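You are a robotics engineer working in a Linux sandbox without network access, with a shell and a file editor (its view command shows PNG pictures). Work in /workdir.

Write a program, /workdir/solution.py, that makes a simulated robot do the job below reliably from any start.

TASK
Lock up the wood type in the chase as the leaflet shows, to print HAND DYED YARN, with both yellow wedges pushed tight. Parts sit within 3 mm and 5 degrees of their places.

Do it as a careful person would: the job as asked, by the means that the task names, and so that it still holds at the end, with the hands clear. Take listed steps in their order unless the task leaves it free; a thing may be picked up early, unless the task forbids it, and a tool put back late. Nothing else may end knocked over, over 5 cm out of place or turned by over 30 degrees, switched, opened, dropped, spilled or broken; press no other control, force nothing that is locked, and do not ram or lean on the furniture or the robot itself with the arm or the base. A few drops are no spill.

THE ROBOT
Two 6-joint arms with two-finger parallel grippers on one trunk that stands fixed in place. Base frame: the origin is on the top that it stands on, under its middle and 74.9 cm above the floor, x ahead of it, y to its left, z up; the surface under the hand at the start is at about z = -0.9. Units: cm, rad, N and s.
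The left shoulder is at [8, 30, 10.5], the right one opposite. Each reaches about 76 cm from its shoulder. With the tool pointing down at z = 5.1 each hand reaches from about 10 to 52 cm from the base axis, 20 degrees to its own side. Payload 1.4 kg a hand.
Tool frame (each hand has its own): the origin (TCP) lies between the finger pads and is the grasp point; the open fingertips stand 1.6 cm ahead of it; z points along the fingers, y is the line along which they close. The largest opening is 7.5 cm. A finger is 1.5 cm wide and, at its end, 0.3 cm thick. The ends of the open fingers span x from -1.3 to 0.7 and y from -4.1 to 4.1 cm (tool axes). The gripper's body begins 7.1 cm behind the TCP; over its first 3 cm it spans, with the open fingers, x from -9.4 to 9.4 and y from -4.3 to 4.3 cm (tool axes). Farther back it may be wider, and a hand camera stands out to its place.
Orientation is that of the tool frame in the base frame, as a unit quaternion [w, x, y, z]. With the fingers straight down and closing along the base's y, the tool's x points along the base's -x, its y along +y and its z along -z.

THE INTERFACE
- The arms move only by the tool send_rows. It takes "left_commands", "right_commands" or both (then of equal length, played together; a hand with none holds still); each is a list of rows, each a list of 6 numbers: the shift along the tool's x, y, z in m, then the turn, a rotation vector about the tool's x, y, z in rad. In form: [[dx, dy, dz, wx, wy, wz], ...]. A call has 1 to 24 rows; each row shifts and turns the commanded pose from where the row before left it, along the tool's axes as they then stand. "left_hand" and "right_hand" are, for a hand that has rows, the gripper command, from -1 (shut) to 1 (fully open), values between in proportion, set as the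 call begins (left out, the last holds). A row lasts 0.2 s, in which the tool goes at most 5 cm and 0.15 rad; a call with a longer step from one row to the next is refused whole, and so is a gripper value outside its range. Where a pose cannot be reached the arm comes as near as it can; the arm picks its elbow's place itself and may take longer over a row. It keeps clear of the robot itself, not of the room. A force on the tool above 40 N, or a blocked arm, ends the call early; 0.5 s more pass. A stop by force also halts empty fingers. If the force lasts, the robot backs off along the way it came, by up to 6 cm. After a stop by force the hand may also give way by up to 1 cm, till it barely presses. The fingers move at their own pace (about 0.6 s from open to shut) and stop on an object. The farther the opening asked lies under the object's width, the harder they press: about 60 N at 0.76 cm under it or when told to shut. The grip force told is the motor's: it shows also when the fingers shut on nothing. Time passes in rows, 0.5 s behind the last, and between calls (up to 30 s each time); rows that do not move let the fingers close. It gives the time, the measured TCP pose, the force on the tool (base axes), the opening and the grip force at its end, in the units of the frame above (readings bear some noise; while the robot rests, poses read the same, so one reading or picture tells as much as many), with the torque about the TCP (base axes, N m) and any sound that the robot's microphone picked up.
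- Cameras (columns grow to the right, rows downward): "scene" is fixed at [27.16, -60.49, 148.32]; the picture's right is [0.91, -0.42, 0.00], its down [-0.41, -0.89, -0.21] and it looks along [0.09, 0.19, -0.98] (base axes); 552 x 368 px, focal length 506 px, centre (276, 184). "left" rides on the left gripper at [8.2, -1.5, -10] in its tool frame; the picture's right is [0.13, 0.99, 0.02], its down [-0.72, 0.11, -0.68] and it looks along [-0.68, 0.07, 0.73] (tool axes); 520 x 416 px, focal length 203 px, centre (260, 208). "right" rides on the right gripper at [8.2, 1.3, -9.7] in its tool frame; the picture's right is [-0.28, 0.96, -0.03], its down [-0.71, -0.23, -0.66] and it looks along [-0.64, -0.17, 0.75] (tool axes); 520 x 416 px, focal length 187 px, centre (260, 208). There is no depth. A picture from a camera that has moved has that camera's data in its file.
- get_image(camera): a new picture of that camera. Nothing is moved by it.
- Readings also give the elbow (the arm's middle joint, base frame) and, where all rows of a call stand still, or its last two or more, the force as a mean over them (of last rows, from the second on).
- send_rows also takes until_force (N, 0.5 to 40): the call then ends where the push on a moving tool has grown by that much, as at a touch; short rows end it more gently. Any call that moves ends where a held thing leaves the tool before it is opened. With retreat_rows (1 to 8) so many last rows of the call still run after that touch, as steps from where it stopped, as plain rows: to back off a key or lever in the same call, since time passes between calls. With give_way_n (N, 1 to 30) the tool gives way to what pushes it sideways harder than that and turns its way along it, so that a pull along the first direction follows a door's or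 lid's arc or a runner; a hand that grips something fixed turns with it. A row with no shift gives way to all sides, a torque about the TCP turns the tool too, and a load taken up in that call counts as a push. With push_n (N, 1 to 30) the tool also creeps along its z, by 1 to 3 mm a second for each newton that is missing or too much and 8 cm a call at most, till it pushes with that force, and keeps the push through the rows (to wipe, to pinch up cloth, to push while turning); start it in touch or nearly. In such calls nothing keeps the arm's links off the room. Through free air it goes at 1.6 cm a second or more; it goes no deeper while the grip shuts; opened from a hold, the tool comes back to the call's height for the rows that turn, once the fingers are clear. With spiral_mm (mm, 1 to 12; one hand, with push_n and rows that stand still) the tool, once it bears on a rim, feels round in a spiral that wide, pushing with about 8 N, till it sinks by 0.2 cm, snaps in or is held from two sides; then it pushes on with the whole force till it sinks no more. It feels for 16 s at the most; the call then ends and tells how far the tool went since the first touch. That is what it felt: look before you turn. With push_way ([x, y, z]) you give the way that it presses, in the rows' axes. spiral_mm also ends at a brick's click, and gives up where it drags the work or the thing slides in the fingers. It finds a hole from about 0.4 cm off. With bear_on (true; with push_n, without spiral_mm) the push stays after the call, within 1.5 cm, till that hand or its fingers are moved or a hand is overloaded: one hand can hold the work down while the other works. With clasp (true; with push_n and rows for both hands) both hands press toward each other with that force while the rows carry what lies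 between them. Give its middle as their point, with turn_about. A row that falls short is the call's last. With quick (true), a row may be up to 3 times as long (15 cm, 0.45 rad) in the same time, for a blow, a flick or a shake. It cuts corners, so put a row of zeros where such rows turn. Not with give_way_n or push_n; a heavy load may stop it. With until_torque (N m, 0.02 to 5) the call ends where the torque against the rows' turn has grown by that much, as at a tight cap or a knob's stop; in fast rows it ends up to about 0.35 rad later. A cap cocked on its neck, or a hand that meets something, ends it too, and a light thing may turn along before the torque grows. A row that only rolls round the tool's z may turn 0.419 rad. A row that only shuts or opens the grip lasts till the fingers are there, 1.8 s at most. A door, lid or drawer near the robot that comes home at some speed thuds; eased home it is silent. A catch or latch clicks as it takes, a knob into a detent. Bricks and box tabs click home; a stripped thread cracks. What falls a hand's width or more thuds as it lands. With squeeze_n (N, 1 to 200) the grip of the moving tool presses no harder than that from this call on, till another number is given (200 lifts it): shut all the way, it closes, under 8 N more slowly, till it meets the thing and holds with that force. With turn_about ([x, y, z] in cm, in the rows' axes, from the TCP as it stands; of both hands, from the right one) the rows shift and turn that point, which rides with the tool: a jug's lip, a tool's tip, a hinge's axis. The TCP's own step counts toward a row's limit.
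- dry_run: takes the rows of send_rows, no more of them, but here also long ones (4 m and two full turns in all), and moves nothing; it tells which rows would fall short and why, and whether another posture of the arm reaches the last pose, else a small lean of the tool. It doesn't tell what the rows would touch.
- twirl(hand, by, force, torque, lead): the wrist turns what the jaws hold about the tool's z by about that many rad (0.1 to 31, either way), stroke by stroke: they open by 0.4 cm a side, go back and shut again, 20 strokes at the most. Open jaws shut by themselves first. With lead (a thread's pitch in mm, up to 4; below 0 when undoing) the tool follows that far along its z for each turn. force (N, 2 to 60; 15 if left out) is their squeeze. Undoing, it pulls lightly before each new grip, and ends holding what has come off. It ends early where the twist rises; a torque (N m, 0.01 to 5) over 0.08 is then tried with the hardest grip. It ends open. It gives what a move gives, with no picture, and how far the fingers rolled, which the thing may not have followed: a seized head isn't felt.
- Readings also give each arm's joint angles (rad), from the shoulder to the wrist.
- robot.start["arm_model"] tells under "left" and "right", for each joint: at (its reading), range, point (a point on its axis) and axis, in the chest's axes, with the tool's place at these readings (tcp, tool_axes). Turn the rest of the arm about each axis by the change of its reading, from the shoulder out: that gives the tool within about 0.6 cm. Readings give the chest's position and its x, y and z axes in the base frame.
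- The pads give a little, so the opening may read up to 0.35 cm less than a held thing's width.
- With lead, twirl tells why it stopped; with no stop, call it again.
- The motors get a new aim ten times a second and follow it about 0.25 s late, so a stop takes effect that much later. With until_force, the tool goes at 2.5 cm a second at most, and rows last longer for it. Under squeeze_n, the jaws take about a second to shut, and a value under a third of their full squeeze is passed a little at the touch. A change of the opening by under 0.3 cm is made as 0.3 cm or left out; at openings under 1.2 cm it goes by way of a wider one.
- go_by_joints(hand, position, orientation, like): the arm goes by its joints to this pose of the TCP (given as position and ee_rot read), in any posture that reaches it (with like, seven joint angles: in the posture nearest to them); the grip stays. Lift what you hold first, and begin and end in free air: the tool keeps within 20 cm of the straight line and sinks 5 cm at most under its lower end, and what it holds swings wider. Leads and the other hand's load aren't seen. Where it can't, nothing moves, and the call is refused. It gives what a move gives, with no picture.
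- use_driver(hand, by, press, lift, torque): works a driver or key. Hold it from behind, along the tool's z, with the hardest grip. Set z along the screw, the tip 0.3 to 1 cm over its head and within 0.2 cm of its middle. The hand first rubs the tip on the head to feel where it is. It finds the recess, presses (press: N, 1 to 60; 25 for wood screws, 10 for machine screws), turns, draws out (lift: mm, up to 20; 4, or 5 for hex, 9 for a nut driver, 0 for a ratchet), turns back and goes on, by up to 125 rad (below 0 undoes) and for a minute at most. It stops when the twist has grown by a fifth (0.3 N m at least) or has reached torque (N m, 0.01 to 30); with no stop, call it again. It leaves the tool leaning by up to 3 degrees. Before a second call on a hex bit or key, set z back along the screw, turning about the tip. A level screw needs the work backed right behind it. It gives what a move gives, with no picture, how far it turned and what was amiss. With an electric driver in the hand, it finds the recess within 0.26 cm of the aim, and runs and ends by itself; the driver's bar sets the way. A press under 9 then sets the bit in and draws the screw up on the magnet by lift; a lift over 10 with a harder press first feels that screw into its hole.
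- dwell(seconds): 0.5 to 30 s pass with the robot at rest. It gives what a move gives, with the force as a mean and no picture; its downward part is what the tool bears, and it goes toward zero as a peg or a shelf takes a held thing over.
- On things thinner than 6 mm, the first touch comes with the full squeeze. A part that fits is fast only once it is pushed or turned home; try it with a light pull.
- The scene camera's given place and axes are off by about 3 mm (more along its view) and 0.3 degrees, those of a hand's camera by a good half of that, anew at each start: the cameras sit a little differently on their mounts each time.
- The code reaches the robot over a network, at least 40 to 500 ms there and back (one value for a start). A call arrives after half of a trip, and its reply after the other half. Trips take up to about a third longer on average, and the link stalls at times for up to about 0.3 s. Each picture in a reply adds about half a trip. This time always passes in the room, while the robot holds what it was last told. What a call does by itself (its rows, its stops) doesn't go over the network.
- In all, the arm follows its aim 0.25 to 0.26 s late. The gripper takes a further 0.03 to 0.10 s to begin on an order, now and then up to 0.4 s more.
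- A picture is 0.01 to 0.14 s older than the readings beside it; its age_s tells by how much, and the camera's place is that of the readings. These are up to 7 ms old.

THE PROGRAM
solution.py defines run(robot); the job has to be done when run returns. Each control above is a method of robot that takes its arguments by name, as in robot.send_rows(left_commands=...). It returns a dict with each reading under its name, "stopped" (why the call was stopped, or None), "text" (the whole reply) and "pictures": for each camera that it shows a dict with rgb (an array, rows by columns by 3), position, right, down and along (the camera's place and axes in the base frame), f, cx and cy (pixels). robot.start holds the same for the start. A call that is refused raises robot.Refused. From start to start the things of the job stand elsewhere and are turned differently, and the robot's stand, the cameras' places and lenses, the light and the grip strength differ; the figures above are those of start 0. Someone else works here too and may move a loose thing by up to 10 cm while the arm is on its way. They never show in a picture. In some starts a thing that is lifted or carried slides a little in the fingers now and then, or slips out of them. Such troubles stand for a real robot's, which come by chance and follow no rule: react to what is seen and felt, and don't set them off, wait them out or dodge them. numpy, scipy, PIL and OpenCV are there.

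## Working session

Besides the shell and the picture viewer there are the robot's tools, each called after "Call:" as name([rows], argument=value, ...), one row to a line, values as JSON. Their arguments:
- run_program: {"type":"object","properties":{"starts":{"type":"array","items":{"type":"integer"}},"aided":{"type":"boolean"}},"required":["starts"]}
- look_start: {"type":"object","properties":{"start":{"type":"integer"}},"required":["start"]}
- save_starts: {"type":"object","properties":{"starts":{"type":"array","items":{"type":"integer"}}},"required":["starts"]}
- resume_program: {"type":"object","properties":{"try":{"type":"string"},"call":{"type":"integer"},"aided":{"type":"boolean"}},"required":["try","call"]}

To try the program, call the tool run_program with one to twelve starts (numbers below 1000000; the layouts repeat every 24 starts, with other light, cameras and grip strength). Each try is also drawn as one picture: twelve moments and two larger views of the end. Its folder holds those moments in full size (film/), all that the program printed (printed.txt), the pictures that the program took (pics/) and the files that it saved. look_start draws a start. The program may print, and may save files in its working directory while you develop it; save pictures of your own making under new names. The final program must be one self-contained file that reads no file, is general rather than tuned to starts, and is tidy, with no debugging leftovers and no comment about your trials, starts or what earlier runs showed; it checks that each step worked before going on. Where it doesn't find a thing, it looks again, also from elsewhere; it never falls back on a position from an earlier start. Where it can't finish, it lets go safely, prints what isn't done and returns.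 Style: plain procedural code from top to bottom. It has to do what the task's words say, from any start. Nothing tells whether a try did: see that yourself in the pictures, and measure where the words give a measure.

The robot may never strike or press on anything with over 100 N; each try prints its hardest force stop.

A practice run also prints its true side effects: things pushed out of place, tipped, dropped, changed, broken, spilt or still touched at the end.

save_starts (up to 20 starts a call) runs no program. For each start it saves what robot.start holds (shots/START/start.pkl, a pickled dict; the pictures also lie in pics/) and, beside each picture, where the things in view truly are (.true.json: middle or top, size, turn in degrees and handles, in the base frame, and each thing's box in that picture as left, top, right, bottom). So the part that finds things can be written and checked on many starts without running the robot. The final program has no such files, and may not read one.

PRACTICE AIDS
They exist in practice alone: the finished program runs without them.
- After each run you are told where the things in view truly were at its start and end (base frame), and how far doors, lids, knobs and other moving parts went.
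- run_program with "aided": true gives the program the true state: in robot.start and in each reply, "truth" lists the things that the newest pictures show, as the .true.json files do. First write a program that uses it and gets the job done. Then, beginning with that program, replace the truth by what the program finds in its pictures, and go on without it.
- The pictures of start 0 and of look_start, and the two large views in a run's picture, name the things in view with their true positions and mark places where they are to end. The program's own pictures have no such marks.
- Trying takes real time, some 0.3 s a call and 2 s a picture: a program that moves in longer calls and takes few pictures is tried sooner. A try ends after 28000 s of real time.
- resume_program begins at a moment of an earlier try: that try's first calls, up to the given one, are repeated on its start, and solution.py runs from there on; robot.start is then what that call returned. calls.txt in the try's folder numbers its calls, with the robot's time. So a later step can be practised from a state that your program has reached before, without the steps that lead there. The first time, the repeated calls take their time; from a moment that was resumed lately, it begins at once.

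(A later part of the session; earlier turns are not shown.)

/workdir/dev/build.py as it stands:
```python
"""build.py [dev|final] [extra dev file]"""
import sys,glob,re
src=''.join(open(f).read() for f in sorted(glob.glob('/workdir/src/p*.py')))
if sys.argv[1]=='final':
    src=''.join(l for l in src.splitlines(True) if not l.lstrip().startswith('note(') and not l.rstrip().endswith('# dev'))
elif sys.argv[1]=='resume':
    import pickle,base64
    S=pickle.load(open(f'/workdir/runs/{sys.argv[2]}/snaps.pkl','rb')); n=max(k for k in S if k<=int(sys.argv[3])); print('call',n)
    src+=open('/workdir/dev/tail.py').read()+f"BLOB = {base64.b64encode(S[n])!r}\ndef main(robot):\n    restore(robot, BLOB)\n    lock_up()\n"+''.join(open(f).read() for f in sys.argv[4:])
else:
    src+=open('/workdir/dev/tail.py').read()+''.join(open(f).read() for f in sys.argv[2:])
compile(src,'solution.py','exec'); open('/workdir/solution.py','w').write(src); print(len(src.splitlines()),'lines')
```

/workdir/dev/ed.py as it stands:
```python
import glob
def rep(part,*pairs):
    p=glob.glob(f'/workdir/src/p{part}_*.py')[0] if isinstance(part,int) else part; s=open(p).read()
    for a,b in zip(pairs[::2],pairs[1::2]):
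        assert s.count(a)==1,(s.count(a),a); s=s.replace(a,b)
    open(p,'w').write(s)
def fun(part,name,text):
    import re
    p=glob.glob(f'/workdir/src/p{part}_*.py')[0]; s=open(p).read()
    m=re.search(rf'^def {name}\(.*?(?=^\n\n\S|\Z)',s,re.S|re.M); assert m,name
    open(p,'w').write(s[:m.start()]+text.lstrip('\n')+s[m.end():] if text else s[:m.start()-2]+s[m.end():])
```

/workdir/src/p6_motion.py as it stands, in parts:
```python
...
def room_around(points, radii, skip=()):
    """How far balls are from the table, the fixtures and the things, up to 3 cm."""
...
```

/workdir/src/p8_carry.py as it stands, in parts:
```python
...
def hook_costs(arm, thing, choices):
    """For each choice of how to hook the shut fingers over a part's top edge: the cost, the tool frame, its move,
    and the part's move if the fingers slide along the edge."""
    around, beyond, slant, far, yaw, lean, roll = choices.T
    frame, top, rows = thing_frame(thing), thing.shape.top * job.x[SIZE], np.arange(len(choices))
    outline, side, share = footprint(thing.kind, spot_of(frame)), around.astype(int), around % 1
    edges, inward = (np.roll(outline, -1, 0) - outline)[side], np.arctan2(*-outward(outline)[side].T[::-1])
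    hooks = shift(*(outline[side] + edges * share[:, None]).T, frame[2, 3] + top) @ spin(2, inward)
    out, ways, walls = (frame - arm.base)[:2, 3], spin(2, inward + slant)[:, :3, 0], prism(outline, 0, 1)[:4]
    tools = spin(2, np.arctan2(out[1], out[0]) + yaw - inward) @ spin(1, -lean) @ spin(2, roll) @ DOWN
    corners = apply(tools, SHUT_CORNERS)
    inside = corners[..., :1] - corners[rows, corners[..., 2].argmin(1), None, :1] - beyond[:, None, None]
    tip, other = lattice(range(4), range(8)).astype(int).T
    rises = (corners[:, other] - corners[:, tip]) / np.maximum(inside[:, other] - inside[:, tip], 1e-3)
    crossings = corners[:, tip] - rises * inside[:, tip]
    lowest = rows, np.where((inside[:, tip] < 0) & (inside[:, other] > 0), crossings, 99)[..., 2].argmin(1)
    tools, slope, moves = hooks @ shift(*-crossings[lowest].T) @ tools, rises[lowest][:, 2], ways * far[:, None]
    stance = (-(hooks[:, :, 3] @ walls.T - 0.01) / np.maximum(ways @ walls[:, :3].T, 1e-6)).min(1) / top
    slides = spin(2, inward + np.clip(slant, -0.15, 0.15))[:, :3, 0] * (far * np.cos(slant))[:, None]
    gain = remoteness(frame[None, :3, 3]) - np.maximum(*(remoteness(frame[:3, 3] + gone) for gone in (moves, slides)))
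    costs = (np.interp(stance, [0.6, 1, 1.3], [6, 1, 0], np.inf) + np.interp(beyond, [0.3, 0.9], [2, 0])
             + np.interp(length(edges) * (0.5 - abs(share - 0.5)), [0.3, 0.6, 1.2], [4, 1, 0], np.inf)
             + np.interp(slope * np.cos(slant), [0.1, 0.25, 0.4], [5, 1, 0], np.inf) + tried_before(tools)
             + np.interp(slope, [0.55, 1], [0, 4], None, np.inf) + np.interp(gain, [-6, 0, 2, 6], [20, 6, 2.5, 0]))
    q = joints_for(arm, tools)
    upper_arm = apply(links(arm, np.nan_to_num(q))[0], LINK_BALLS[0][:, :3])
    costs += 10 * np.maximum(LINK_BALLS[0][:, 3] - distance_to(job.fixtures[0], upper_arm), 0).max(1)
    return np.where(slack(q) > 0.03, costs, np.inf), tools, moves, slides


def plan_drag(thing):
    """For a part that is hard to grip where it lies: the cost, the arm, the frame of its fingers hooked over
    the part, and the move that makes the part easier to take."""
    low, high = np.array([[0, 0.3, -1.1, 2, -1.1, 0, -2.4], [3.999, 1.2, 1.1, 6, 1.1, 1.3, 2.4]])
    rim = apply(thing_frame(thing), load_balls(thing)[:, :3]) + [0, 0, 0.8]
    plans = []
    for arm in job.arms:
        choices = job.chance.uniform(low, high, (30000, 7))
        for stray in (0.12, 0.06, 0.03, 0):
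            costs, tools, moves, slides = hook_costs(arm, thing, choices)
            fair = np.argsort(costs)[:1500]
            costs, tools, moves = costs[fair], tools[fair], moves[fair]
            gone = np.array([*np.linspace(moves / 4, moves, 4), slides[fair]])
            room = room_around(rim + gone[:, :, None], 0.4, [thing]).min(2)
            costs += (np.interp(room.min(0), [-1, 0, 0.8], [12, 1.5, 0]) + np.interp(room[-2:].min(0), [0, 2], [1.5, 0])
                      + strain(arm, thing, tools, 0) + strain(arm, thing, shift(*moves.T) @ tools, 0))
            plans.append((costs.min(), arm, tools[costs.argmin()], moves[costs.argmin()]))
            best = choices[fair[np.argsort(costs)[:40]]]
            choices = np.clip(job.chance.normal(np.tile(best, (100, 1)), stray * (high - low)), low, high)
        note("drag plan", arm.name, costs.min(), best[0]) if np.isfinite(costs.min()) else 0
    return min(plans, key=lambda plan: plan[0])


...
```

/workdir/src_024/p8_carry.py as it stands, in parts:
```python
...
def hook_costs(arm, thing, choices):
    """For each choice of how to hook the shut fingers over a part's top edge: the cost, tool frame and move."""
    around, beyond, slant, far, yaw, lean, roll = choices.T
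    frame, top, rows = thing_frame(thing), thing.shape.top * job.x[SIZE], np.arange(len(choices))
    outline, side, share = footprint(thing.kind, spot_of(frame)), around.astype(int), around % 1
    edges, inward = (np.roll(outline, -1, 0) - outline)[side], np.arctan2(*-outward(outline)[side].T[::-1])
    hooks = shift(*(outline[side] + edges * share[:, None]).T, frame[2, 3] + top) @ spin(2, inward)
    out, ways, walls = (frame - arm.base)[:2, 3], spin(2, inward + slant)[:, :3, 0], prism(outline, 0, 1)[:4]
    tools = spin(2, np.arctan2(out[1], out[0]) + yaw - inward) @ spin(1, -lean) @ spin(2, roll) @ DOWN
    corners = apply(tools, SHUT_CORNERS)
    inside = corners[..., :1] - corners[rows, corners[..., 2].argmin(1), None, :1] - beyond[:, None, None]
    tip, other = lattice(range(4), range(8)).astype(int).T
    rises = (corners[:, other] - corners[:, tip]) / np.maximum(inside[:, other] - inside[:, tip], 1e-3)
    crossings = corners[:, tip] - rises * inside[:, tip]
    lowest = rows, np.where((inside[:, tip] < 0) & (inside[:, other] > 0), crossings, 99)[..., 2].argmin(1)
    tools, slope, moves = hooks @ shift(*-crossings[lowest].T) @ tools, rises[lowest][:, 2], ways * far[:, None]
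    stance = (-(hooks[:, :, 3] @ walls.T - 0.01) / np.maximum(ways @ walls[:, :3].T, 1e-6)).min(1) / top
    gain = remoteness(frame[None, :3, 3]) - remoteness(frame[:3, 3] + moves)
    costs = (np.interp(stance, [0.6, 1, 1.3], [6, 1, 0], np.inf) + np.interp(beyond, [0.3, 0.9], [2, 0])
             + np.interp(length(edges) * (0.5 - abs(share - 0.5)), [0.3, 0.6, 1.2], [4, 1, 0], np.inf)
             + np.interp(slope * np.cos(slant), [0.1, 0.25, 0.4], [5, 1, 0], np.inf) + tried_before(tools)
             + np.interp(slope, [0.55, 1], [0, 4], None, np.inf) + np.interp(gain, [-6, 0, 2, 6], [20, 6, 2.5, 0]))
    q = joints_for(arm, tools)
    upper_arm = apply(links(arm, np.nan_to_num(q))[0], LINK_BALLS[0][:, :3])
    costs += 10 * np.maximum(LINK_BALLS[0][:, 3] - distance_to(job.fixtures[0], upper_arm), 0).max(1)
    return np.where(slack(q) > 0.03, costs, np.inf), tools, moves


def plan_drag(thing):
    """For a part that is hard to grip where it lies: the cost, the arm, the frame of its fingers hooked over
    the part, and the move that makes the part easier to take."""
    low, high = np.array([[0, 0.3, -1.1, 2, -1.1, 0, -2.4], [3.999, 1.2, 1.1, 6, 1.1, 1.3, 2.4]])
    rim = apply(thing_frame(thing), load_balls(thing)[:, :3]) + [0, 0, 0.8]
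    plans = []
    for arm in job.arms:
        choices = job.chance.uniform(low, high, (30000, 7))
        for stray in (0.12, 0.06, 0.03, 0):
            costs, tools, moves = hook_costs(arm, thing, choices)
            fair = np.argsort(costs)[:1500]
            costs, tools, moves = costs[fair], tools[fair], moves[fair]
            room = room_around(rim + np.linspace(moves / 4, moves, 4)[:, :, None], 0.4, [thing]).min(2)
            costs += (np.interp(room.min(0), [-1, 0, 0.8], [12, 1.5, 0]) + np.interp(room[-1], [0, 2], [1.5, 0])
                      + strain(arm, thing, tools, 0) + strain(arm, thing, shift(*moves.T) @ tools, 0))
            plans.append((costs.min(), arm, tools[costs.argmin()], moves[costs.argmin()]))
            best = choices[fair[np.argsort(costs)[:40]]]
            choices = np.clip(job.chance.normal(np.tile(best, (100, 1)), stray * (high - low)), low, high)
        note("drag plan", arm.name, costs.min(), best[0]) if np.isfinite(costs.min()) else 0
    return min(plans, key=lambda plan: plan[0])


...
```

```bash
cd /workdir && python - <<'E'
exec(open('dev/ed.py').read())
rep('src/p8_carry.py',
'''the cost, the tool frame, its move,
    and the part's move if the fingers slide along the edge."""''','''the cost, tool frame and move."""''',
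'''    slides = spin''','''    # If the fingers slide along the edge, the part goes nearly square to it.
    slides = spin''',
'''tools, moves, slides
''','''tools, moves
''',
'''            costs, tools, moves, slides = hook_costs''','''            costs, tools, moves = hook_costs''',
'''            gone = np.array([*np.linspace(moves / 4, moves, 4), slides[fair]])
            room = room_around(rim + gone[:, :, None], 0.4, [thing]).min(2)
''','''            room = room_around(rim + np.linspace(moves / 4, moves, 4)[:, :, None], 0.4, [thing]).min(2)
''','room[-2:].min(0)','room[-1]')
E
python dev/build.py dev; python dev/build.py final; python dev/lint.py | head -5; python dev/build.py dev
```

```text
2782 lines
2688 lines
unused top {'run'}
unused attrs set()
long lines 0 120
['    best.lead, best.outline = best.score - max(rivals, default=0), footprint(best.kind, best.spot)', 'def footprint(kind, spot, margin=0):', '    taken = [footprint(thing.kind, job.x[thing.slot[:3]]) for thing in known] + FEET + job.phantoms', '              if not any(overlap(footprint(kinds[0], spot_of(near)), other) for other in taken)]', '            find.score -= 0.1 * any(overlap(footprint(find.kind, find.spot, 0.5), other, 0.01) for other in taken)', '        rivals = [thing for thing in job.things if overlap(find.outline, footprint(thing.kind, job.x[thing.slot[:3]]))]', '    outline, side, share = footprint(thing.kind, spot_of(frame)), around.astype(int), around % 1', '    corners = footprint(thing.kind, spot_of(frame))', '            job.phantoms.append(footprint(thing.kind, job.x[thing.slot[:3]]))', '        print("Giving up:", reason)', '            print(f"Not done: part {number} ({step.kind}) is not in its place.")', '            print(f"Not done: part {number} (wedge) is not tight.")']
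2782 lines
```

Call:
run_program(starts=[306,1200,307,308,309,310,311,313,314,315], aided=true)

```text
start 306: the program ran to its end; ended at 2007 s after 777 calls; force stops 0; side effects: none; picture: runs/052_start306/film.png
truly, at the start (base frame, cm): iron chase middle [29.2, -28.4, 0.2], turned -88.0 degrees; letter d block middle [43.3, -20.3, 0.4], turned 106.0 degrees; letter n block middle [20.0, 7.2, 0.4], turned -41.0 degrees; letter a block middle [7.0, -7.8, 0.4], turned -171.0 degrees; letter h block middle [33.9, -68.9, 0.4], turned 138.0 degrees; furniture strip middle [60.7, -58.5, 0.2], turned 85.0 degrees; letter d block middle [14.5, -29.5, 0.4], turned -144.0 degrees; letter e block middle [44.2, -51.6, 0.4], turned 91.0 degrees; letter y block middle [47.3, -63.0, 0.4], turned 29.0 degrees; letter d block middle [46.3, -0.1, 0.4], turned -90.0 degrees; furniture strip middle [26.4, -50.4, 0.2], turned 23.0 degrees; letter n block middle [13.8, -12.3, 0.4], turned 76.0 degrees; letter r block middle [19.3, -7.9, 0.4], turned -60.0 degrees; letter a block middle [41.7, -14.4, 0.4], turned -98.0 degrees; letter y block middle [26.7, -10.7, 0.4], turned 46.0 degrees; dark taper stick middle [4.5, -55.6, 0.2], turned 178.0 degrees
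truly, at the end (base frame, cm): iron chase middle [29.2, -28.4, 0.2], turned -88.0 degrees; letter d block middle [35.9, -21.5, 1.0], turned -88.0 degrees; letter n block middle [25.4, -21.9, 1.0], turned -88.0 degrees; letter a block middle [25.7, -28.0, 1.0], turned -88.0 degrees; letter h block middle [36.3, -31.3, 1.0], turned -88.0 degrees; furniture strip middle [28.3, -26.7, 0.7], turned 92.0 degrees; letter d block middle [31.1, -31.5, 1.0], turned -88.0 degrees; letter e block middle [30.8, -24.8, 1.0], turned -88.0 degrees; letter y block middle [25.8, -31.5, 1.0], turned -88.0 degrees; letter d block middle [30.7, -21.7, 1.0], turned -88.0 degrees; furniture strip middle [33.5, -26.5, 0.7], turned -88.0 degrees; letter n block middle [36.0, -24.7, 1.0], turned -88.0 degrees; letter r block middle [25.6, -24.8, 1.0], turned -88.0 degrees; letter a block middle [36.2, -27.9, 1.0], turned -88.0 degrees; letter y block middle [30.9, -28.0, 1.0], turned -88.0 degrees; dark taper stick middle [31.2, -34.6, 0.7], turned 2.0 degrees
calls 777 real 2516 cpu 303 mem 569

start 1200: the program ran to its end; ended at 1939 s after 843 calls; force stops 0; side effects: none; picture: runs/052_start1200/film.png
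truly, at the start (base frame, cm): iron chase middle [44.9, -22.7, 0.0], turned -31.0 degrees; letter n block middle [66.8, -18.4, 0.3], turned -104.0 degrees; letter a block middle [42.6, -3.5, 0.3], turned 3.0 degrees; letter h block middle [35.4, -7.1, 0.3], turned 16.0 degrees; furniture strip middle [57.6, -28.7, 0.0], turned 60.0 degrees; letter d block middle [31.1, -36.2, 0.3], turned -168.0 degrees; letter e block middle [63.8, -51.5, 0.3], turned 160.0 degrees; letter y block middle [34.2, 0.5, 0.3], turned -32.0 degrees; letter d block middle [13.4, 2.3, 0.3], turned 54.0 degrees; furniture strip middle [36.1, -44.9, 0.0], turned 42.0 degrees; letter n block middle [10.6, -15.4, 0.3], turned 86.0 degrees; letter r block middle [20.5, -38.3, 0.3], turned 10.0 degrees; letter a block middle [28.7, -13.4, 0.3], turned 54.0 degrees; letter y block middle [76.2, -25.7, 0.3], turned -38.0 degrees; dark taper stick middle [63.6, -33.3, 0.0], turned 54.0 degrees; red taper stick middle [77.7, -38.7, 0.0], turned 51.0 degrees
truly, at the end (base frame, cm): iron chase middle [44.9, -22.7, 0.0], turned -31.0 degrees; letter d block middle [48.6, -22.9, 0.8], turned -31.0 degrees; letter n block middle [37.1, -22.3, 0.8], turned -31.0 degrees; letter a block middle [48.5, -16.5, 0.8], turned -31.0 degrees; letter h block middle [51.4, -18.2, 0.8], turned -31.0 degrees; furniture strip middle [42.9, -22.6, 0.6], turned -31.0 degrees; letter d block middle [42.8, -13.0, 0.8], turned -31.0 degrees; letter e block middle [42.7, -19.3, 0.8], turned -31.0 degrees; letter y block middle [45.6, -21.0, 0.8], turned -31.0 degrees; letter d block middle [40.0, -17.7, 0.8], turned -31.0 degrees; furniture strip middle [45.7, -17.9, 0.6], turned -31.0 degrees; letter n block middle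 [45.6, -14.7, 0.8], turned 149.0 degrees; letter r block middle [39.7, -23.9, 0.8], turned -31.0 degrees; letter a block middle [42.5, -25.5, 0.8], turned -31.0 degrees; letter y block middle [45.6, -27.4, 0.8], turned -31.0 degrees; dark taper stick middle [51.4, -24.5, 0.6], turned 59.0 degrees
calls 843 real 2425 cpu 232 mem 554

start 307: the program ran to its end; ended at 1805 s after 759 calls; force stops 0; side effects: none; picture: runs/052_start307/film.png
truly, at the start (base frame, cm): iron chase middle [30.4, -8.8, 0.3], turned -83.0 degrees; letter d block middle [46.0, 1.1, 0.6], turned -17.0 degrees; letter n block middle [13.4, 12.1, 0.6], turned 58.0 degrees; letter a block middle [10.9, 4.3, 0.6], turned -137.0 degrees; letter h block middle [39.9, -28.3, 0.6], turned 170.0 degrees; furniture strip middle [29.9, -37.1, 0.4], turned -177.0 degrees; letter d block middle [47.2, -28.0, 0.6], turned 47.0 degrees; letter e block middle [14.9, 28.0, 0.6], turned -122.0 degrees; letter y block middle [22.5, 21.2, 0.6], turned -32.0 degrees; letter d block middle [21.8, 11.0, 0.6], turned 19.0 degrees; furniture strip middle [16.5, -32.7, 0.4], turned -83.0 degrees; letter n block middle [33.6, 28.9, 0.6], turned 134.0 degrees; letter r block middle [39.9, -43.1, 0.6], turned 112.0 degrees; letter a block middle [30.2, 8.9, 0.6], turned -16.0 degrees; letter y block middle [44.3, 9.4, 0.6], turned -108.0 degrees; dark taper stick middle [13.0, -16.6, 0.4], turned -69.0 degrees
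truly, at the end (base frame, cm): iron chase middle [30.4, -8.8, 0.3], turned -83.0 degrees; letter d block middle [31.4, -1.5, 1.2], turned -83.0 degrees; letter n block middle [37.4, -4.2, 1.2], turned 97.0 degrees; letter a block middle [26.5, -8.6, 1.2], turned -83.0 degrees; letter h block middle [38.2, -11.3, 1.2], turned 97.0 degrees; furniture strip middle [34.8, -6.4, 0.9], turned -83.0 degrees; letter d block middle [32.6, -11.9, 1.2], turned -83.0 degrees; letter e block middle [31.8, -4.8, 1.2], turned -83.0 degrees; letter y block middle [32.2, -8.2, 1.2], turned -83.0 degrees; letter d block middle [37.0, -0.8, 1.2], turned -83.0 degrees; furniture strip middle [29.2, -7.0, 0.9], turned 97.0 degrees; letter n block middle [25.8, -2.1, 1.2], turned 97.0 degrees; letter r block middle [26.2, -5.2, 1.2], turned -83.0 degrees; letter a block middle [37.8, -7.7, 1.2], turned -83.0 degrees; letter y block middle [27.0, -12.4, 1.2], turned -83.0 degrees; dark taper stick middle [33.0, -15.2, 0.9], turned 7.0 degrees
calls 759 real 2314 cpu 243 mem 521

start 308: the program ran to its end; ended at 2208 s after 828 calls; force stops 0; side effects: none; picture: runs/052_start308/film.png
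truly, at the start (base frame, cm): iron chase middle [40.6, -26.3, 0.5], turned -50.0 degrees; letter d block middle [41.9, -4.0, 0.8], turned -101.0 degrees; letter n block middle [51.7, -14.2, 0.8], turned 74.0 degrees; letter a block middle [27.8, -38.5, 0.8], turned 54.0 degrees; letter h block middle [58.3, -21.6, 0.8], turned -56.0 degrees; furniture strip middle [79.2, -39.2, 0.5], turned -41.0 degrees; letter d block middle [35.0, -10.1, 0.8], turned -21.0 degrees; letter e block middle [21.7, -2.2, 0.8], turned -144.0 degrees; letter y block middle [62.2, -28.6, 0.8], turned 89.0 degrees; letter d block middle [26.2, -45.1, 0.8], turned 160.0 degrees; furniture strip middle [50.5, -42.9, 0.5], turned 36.0 degrees; letter n block middle [72.5, -48.2, 0.8], turned -132.0 degrees; letter r block middle [13.4, -8.2, 0.8], turned 112.0 degrees; letter a block middle [39.0, 11.0, 0.8], turned -123.0 degrees; letter y block middle [44.0, -60.6, 0.8], turned -5.0 degrees; dark taper stick middle [54.1, -48.2, 0.5], turned -158.0 degrees
truly, at the end (base frame, cm): iron chase middle [40.6, -26.3, 0.5], turned -50.0 degrees; letter d block middle [44.3, -27.8, 1.4], turned -50.0 degrees; letter n block middle [44.1, -18.6, 1.4], turned -50.0 degrees; letter a block middle [46.4, -21.3, 1.4], turned -50.0 degrees; letter h block middle [48.7, -24.1, 1.4], turned -50.0 degrees; furniture strip middle [38.7, -25.5, 1.1], turned -50.0 degrees; letter d block middle [41.9, -15.9, 1.4], turned -50.0 degrees; letter e block middle [39.6, -22.2, 1.4], turned -50.0 degrees; letter y block middle [39.7, -31.3, 1.4], turned -50.0 degrees; letter d block middle [37.5, -19.6, 1.4], turned -50.0 degrees; furniture strip middle [43.1, -21.8, 1.1], turned -50.0 degrees; letter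 n block middle [33.0, -23.2, 1.4], turned -50.0 degrees; letter r block middle [35.1, -25.7, 1.4], turned -50.0 degrees; letter a block middle [37.3, -28.3, 1.4], turned -50.0 degrees; letter y block middle [41.9, -24.9, 1.4], turned -50.0 degrees; dark taper stick middle [46.5, -30.4, 1.1], turned 40.0 degrees
calls 828 real 2621 cpu 230 mem 556

start 309: the program ran to its end; ended at 1704 s after 704 calls; force stops 0; side effects: none; picture: runs/052_start309/film.png
truly, at the start (base frame, cm): iron chase middle [22.7, -16.5, 0.0], turned 14.0 degrees; letter d block middle [46.7, -4.2, 0.3], turned 90.0 degrees; letter n block middle [16.7, 23.1, 0.3], turned 33.0 degrees; letter a block middle [11.0, -0.2, 0.3], turned -144.0 degrees; letter h block middle [18.9, 7.2, 0.3], turned 102.0 degrees; furniture strip middle [44.9, -18.2, 0.0], turned 46.0 degrees; letter d block middle [44.9, 5.6, 0.3], turned 118.0 degrees; letter e block middle [23.8, 1.3, 0.3], turned 169.0 degrees; letter y block middle [60.7, -44.6, 0.3], turned -77.0 degrees; letter d block middle [46.4, -30.1, 0.3], turned -87.0 degrees; furniture strip middle [32.4, -52.1, 0.0], turned -107.0 degrees; letter n block middle [27.5, 21.9, 0.3], turned 177.0 degrees; letter r block middle [12.8, 10.3, 0.3], turned 168.0 degrees; letter a block middle [55.7, -30.3, 0.3], turned 37.0 degrees; letter y block middle [34.2, -31.7, 0.3], turned 134.0 degrees; dark taper stick middle [43.7, -45.2, 0.0], turned 109.0 degrees
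truly, at the end (base frame, cm): iron chase middle [22.7, -16.4, 0.0], turned 14.0 degrees; letter d block middle [25.6, -13.8, 0.9], turned 14.0 degrees; letter n block middle [16.4, -22.0, 0.9], turned 14.0 degrees; letter a block middle [20.7, -9.0, 0.9], turned 14.0 degrees; letter h block middle [24.3, -8.1, 0.9], turned -166.0 degrees; furniture strip middle [19.7, -12.2, 0.6], turned 14.0 degrees; letter d block middle [13.7, -10.7, 0.9], turned 14.0 degrees; letter e block middle [18.4, -15.5, 0.9], turned 14.0 degrees; letter y block middle [26.8, -19.5, 0.9], turned 14.0 degrees; letter d block middle [15.1, -16.3, 0.9], turned 14.0 degrees; furniture strip middle [21.1, -17.9, 0.6], turned 14.0 degrees; letter n block middle [17.2, -9.8, 0.9], turned -166.0 degrees; letter r block middle [19.6, -21.2, 0.9], turned 14.0 degrees; letter a block middle [23.0, -20.4, 0.9], turned 14.0 degrees; letter y block middle [21.9, -14.7, 0.9], turned 14.0 degrees; dark taper stick middle [29.0, -12.9, 0.6], turned 104.0 degrees
calls 704 real 2235 cpu 210 mem 521

start 310: the program ran to its end; ended at 2069 s after 852 calls; force stops 0; side effects: none; picture: runs/052_start310/film.png
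truly, at the start (base frame, cm): iron chase middle [22.4, -17.4, 0.3], turned -85.0 degrees; letter d block middle [-2.6, 9.1, 0.6], turned -126.0 degrees; letter n block middle [20.4, 7.7, 0.6], turned -130.0 degrees; letter a block middle [36.3, 16.5, 0.6], turned -146.0 degrees; letter h block middle [31.9, 28.5, 0.6], turned -96.0 degrees; furniture strip middle [23.0, -32.9, 0.3], turned 13.0 degrees; letter d block middle [5.6, 16.0, 0.6], turned 84.0 degrees; letter e block middle [36.8, -32.1, 0.6], turned 16.0 degrees; letter y block middle [36.4, -3.7, 0.6], turned 92.0 degrees; letter d block middle [32.7, 2.4, 0.6], turned 121.0 degrees; furniture strip middle [16.6, -47.8, 0.3], turned 103.0 degrees; letter n block middle [40.7, -14.9, 0.6], turned -101.0 degrees; letter r block middle [41.0, -41.2, 0.6], turned 5.0 degrees; letter a block middle [19.7, 23.5, 0.6], turned 52.0 degrees; letter y block middle [12.8, 16.0, 0.6], turned 177.0 degrees; dark taper stick middle [49.1, -31.8, 0.3], turned 18.0 degrees
truly, at the end (base frame, cm): iron chase middle [22.4, -17.4, 0.3], turned -85.0 degrees; letter d block middle [23.6, -10.7, 1.1], turned -85.0 degrees; letter n block middle [18.4, -11.1, 1.1], turned 95.0 degrees; letter a block middle [18.9, -17.1, 1.1], turned -85.0 degrees; letter h block middle [29.6, -20.0, 1.1], turned -85.0 degrees; furniture strip middle [26.6, -15.3, 0.8], turned -85.0 degrees; letter d block middle [24.4, -20.4, 1.1], turned -85.0 degrees; letter e block middle [23.8, -13.7, 1.1], turned -85.0 degrees; letter y block middle [19.1, -20.6, 1.1], turned -85.0 degrees; letter d block middle [28.8, -10.3, 1.1], turned -85.0 degrees; furniture strip middle [21.4, -15.8, 0.8], turned 95.0 degrees; letter n block middle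 [29.0, -13.4, 1.1], turned 95.0 degrees; letter r block middle [18.6, -14.0, 1.1], turned -85.0 degrees; letter a block middle [29.3, -16.7, 1.1], turned -85.0 degrees; letter y block middle [24.1, -17.0, 1.1], turned -85.0 degrees; dark taper stick middle [24.7, -23.5, 0.8], turned 5.0 degrees
calls 852 real 2584 cpu 265 mem 532

start 311: the program ran to its end; ended at 2044 s after 771 calls; force stops 0; side effects: none; picture: runs/052_start311/film.png
truly, at the start (base frame, cm): iron chase middle [28.5, 1.2, 0.0], turned -80.0 degrees; letter d block middle [10.8, 3.8, 0.3], turned 98.0 degrees; letter n block middle [42.2, -19.5, 0.3], turned -120.0 degrees; letter a block middle [14.3, 36.5, 0.3], turned -123.0 degrees; letter h block middle [8.9, -2.2, 0.3], turned 23.0 degrees; furniture strip middle [21.4, -19.9, 0.0], turned 19.0 degrees; letter d block middle [44.2, -6.9, 0.3], turned 165.0 degrees; letter e block middle [51.5, 21.3, 0.3], turned -10.0 degrees; letter d block middle [18.4, 16.9, 0.3], turned 86.0 degrees; furniture strip middle [40.0, -29.2, 0.0], turned -110.0 degrees; letter n block middle [28.2, 27.9, 0.3], turned 13.0 degrees; letter r block middle [48.4, -32.3, 0.3], turned 114.0 degrees; letter a block middle [42.3, 15.2, 0.3], turned 156.0 degrees; letter y block middle [1.2, 14.0, 0.3], turned 108.0 degrees; dark taper stick middle [26.3, -33.9, 0.0], turned -3.0 degrees; red taper stick middle [24.3, -27.8, 0.0], turned 1.0 degrees
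truly, at the end (base frame, cm): iron chase middle [28.5, 1.2, 0.0], turned -80.0 degrees; letter d block middle [30.7, -1.5, 0.8], turned -80.0 degrees; letter n block middle [34.6, 5.7, 0.8], turned -80.0 degrees; letter a block middle [25.0, 1.2, 0.8], turned -80.0 degrees; letter h block middle [35.7, -0.6, 0.8], turned -80.0 degrees; furniture strip middle [32.3, 3.6, 0.5], turned 100.0 degrees; letter d block middle [34.0, 8.7, 0.8], turned -80.0 degrees; letter e block middle [29.5, 4.9, 0.8], turned -80.0 degrees; letter y block middle [30.1, 1.8, 0.8], turned -80.0 degrees; letter d block middle [29.0, 7.8, 0.8], turned -80.0 degrees; furniture strip middle [27.3, 2.7, 0.5], turned 100.0 degrees; letter n block middle [24.0, 7.0, 0.8], turned 100.0 degrees; letter r block middle [24.5, 4.2, 0.8], turned -80.0 degrees; letter a block middle [35.1, 2.6, 0.8], turned -80.0 degrees; letter y block middle [25.6, -2.2, 0.8], turned -80.0 degrees; dark taper stick middle [31.2, -4.4, 0.5], turned 10.0 degrees
calls 771 real 2486 cpu 239 mem 565

start 313: the program ran to its end; ended at 2059 s after 846 calls; force stops 0; side effects: none; picture: runs/052_start313/film.png
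truly, at the start (base frame, cm): iron chase middle [29.9, -21.9, 0.0], turned -42.0 degrees; letter d block middle [16.9, 13.2, 0.3], turned 135.0 degrees; letter n block middle [30.5, -0.5, 0.3], turned -29.0 degrees; letter a block middle [22.6, -5.7, 0.3], turned 137.0 degrees; letter h block middle [39.8, -8.4, 0.3], turned -145.0 degrees; furniture strip middle [30.3, -55.6, 0.0], turned -12.0 degrees; letter d block middle [66.5, -45.9, 0.3], turned -27.0 degrees; letter e block middle [25.3, -44.0, 0.3], turned 109.0 degrees; letter y block middle [21.1, -37.7, 0.3], turned -141.0 degrees; letter d block middle [50.0, -22.8, 0.3], turned 29.0 degrees; furniture strip middle [45.3, -38.9, 0.0], turned 49.0 degrees; letter n block middle [-9.5, -21.3, 0.3], turned -89.0 degrees; letter r block middle [47.0, -15.8, 0.3], turned -143.0 degrees; letter a block middle [-8.1, -5.3, 0.3], turned -32.0 degrees; letter y block middle [66.0, -30.9, 0.3], turned 150.0 degrees; dark taper stick middle [36.1, -39.0, 0.0], turned 49.0 degrees
truly, at the end (base frame, cm): iron chase middle [29.9, -21.9, 0.0], turned -42.0 degrees; letter d block middle [29.6, -11.1, 0.9], turned -42.0 degrees; letter n block middle [32.2, -13.5, 0.9], turned 138.0 degrees; letter a block middle [35.0, -15.9, 0.9], turned -42.0 degrees; letter h block middle [37.8, -18.4, 0.9], turned 138.0 degrees; furniture strip middle [27.7, -21.3, 0.6], turned -42.0 degrees; letter d block middle [33.8, -22.8, 0.9], turned -42.0 degrees; letter e block middle [28.2, -17.8, 0.9], turned -42.0 degrees; letter y block middle [30.9, -20.2, 0.9], turned -42.0 degrees; letter d block middle [25.6, -15.5, 0.9], turned -42.0 degrees; furniture strip middle [31.7, -16.9, 0.6], turned -42.0 degrees; letter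 n block middle [21.6, -19.8, 0.9], turned -42.0 degrees; letter r block middle [24.1, -22.0, 0.9], turned -42.0 degrees; letter a block middle [26.7, -24.4, 0.9], turned -42.0 degrees; letter y block middle [29.7, -27.0, 0.9], turned -42.0 degrees; dark taper stick middle [36.4, -25.1, 0.6], turned 48.0 degrees
calls 846 real 2639 cpu 287 mem 587

start 314: the program ran to its end; ended at 2106 s after 750 calls; force stops 0; side effects: none; picture: runs/052_start314/film.png
truly, at the start (base frame, cm): iron chase middle [31.4, 4.7, 0.1], turned -98.0 degrees; letter d block middle [32.8, 31.2, 0.4], turned -92.0 degrees; letter n block middle [48.1, 9.4, 0.4], turned -60.0 degrees; letter a block middle [53.2, 32.2, 0.4], turned 171.0 degrees; letter h block middle [44.6, -8.9, 0.4], turned 36.0 degrees; furniture strip middle [14.9, -9.6, 0.1], turned 2.0 degrees; letter d block middle [20.3, 25.8, 0.4], turned -100.0 degrees; letter e block middle [26.2, 25.3, 0.4], turned -3.0 degrees; letter y block middle [33.9, 23.8, 0.4], turned -91.0 degrees; letter d block middle [1.4, -17.9, 0.4], turned -61.0 degrees; furniture strip middle [22.8, -20.1, 0.1], turned 166.0 degrees; letter n block middle [47.4, 26.0, 0.4], turned -12.0 degrees; letter r block middle [46.3, 2.5, 0.4], turned 79.0 degrees; letter a block middle [28.8, 37.7, 0.4], turned -168.0 degrees; letter y block middle [10.0, 10.0, 0.4], turned -144.0 degrees; dark taper stick middle [31.1, -13.7, 0.1], turned 172.0 degrees
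truly, at the end (base frame, cm): iron chase middle [31.4, 4.7, 0.1], turned -98.0 degrees; letter d block middle [34.0, 11.3, 0.9], turned -98.0 degrees; letter n block middle [28.6, 12.1, 0.9], turned -98.0 degrees; letter a block middle [38.6, 3.9, 0.9], turned -98.0 degrees; letter h block middle [38.1, 0.5, 0.9], turned 82.0 degrees; furniture strip middle [36.1, 5.9, 0.7], turned -98.0 degrees; letter d block middle [39.5, 10.6, 0.9], turned -98.0 degrees; letter e block middle [33.6, 8.2, 0.9], turned -98.0 degrees; letter y block middle [33.2, 4.8, 0.9], turned -98.0 degrees; letter d block middle [32.7, 1.3, 0.9], turned -98.0 degrees; furniture strip middle [30.6, 6.7, 0.7], turned -98.0 degrees; letter n block middle [39.0, 7.3, 0.9], turned -98.0 degrees; letter r block middle [28.2, 9.1, 0.9], turned -98.0 degrees; letter a block middle [27.8, 5.8, 0.9], turned -98.0 degrees; letter y block middle [27.3, 2.2, 0.9], turned -98.0 degrees; dark taper stick middle [32.3, -2.0, 0.7], turned -8.0 degrees
calls 750 real 2549 cpu 288 mem 558

start 315: the program ran to its end; ended at 1844 s after 804 calls; force stops 0; side effects: none; picture: runs/052_start315/film.png
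truly, at the start (base frame, cm): iron chase middle [34.3, -0.2, 0.4], turned -93.0 degrees; letter d block middle [48.2, 32.9, 0.7], turned 130.0 degrees; letter n block middle [53.4, 27.2, 0.7], turned -103.0 degrees; letter a block middle [35.5, -30.0, 0.7], turned 102.0 degrees; letter h block middle [42.3, -16.8, 0.7], turned 76.0 degrees; furniture strip middle [23.0, -37.0, 0.5], turned -152.0 degrees; letter d block middle [16.1, -5.5, 0.7], turned 109.0 degrees; letter e block middle [25.6, 18.6, 0.7], turned -103.0 degrees; letter y block middle [49.8, 17.7, 0.7], turned -51.0 degrees; letter d block middle [36.9, 16.9, 0.7], turned 141.0 degrees; furniture strip middle [25.1, -22.7, 0.5], turned 168.0 degrees; letter n block middle [40.9, -22.7, 0.7], turned -105.0 degrees; letter r block middle [33.5, -20.2, 0.7], turned -106.0 degrees; letter a block middle [30.7, 28.9, 0.7], turned -172.0 degrees; letter y block middle [18.2, 13.0, 0.7], turned 38.0 degrees; dark taper stick middle [41.6, -40.9, 0.5], turned 8.0 degrees
truly, at the end (base frame, cm): iron chase middle [34.3, -0.2, 0.4], turned -93.0 degrees; letter d block middle [35.9, -3.6, 1.3], turned -93.0 degrees; letter n block middle [30.8, 7.0, 1.3], turned -93.0 degrees; letter a block middle [41.6, -0.4, 1.3], turned -93.0 degrees; letter h block middle [41.4, -3.9, 1.3], turned 87.0 degrees; furniture strip middle [33.4, 1.7, 1.0], turned -93.0 degrees; letter d block middle [36.4, 6.7, 1.3], turned -93.0 degrees; letter e block middle [36.2, 3.4, 1.3], turned -93.0 degrees; letter y block middle [36.1, 0.0, 1.3], turned -93.0 degrees; letter d block middle [41.9, 6.4, 1.3], turned -93.0 degrees; furniture strip middle [38.9, 1.4, 1.0], turned -93.0 degrees; letter n block middle [41.8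, 3.1, 1.3], turned -93.0 degrees; letter r block middle [30.7, 3.9, 1.3], turned -93.0 degrees; letter a block middle [30.6, 0.6, 1.3], turned -93.0 degrees; letter y block middle [30.4, -3.1, 1.3], turned -93.0 degrees; dark taper stick middle [35.8, -6.9, 1.0], turned -3.0 degrees
calls 804 real 2361 cpu 245 mem 522
```

```bash
cd /workdir && python dev/build.py final && python dev/lint.py | head -5; cp solution.py dev/solution_053.py.txt; wc solution.py; grep -n "open(\|pickle\|truth\|note(" solution.py | head
```

```text
2688 lines
unused top {'run'}
unused attrs set()
long lines 0 120
['    best.lead, best.outline = best.score - max(rivals, default=0), footprint(best.kind, best.spot)', 'def footprint(kind, spot, margin=0):', '    taken = [footprint(thing.kind, job.x[thing.slot[:3]]) for thing in known] + FEET + job.phantoms', '              if not any(overlap(footprint(kinds[0], spot_of(near)), other) for other in taken)]', '            find.score -= 0.1 * any(overlap(footprint(find.kind, find.spot, 0.5), other, 0.01) for other in taken)', '        rivals = [thing for thing in job.things if overlap(find.outline, footprint(thing.kind, job.x[thing.slot[:3]]))]', '    outline, side, share = footprint(thing.kind, spot_of(frame)), around.astype(int), around % 1', '    corners = footprint(thing.kind, spot_of(frame))', '            job.phantoms.append(footprint(thing.kind, job.x[thing.slot[:3]]))', '        print("Giving up:", reason)', '            print(f"Not done: part {number} ({step.kind}) is not in its place.")', '            print(f"Not done: part {number} (wedge) is not tight.")']
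  2688  17449 134983 solution.py
```

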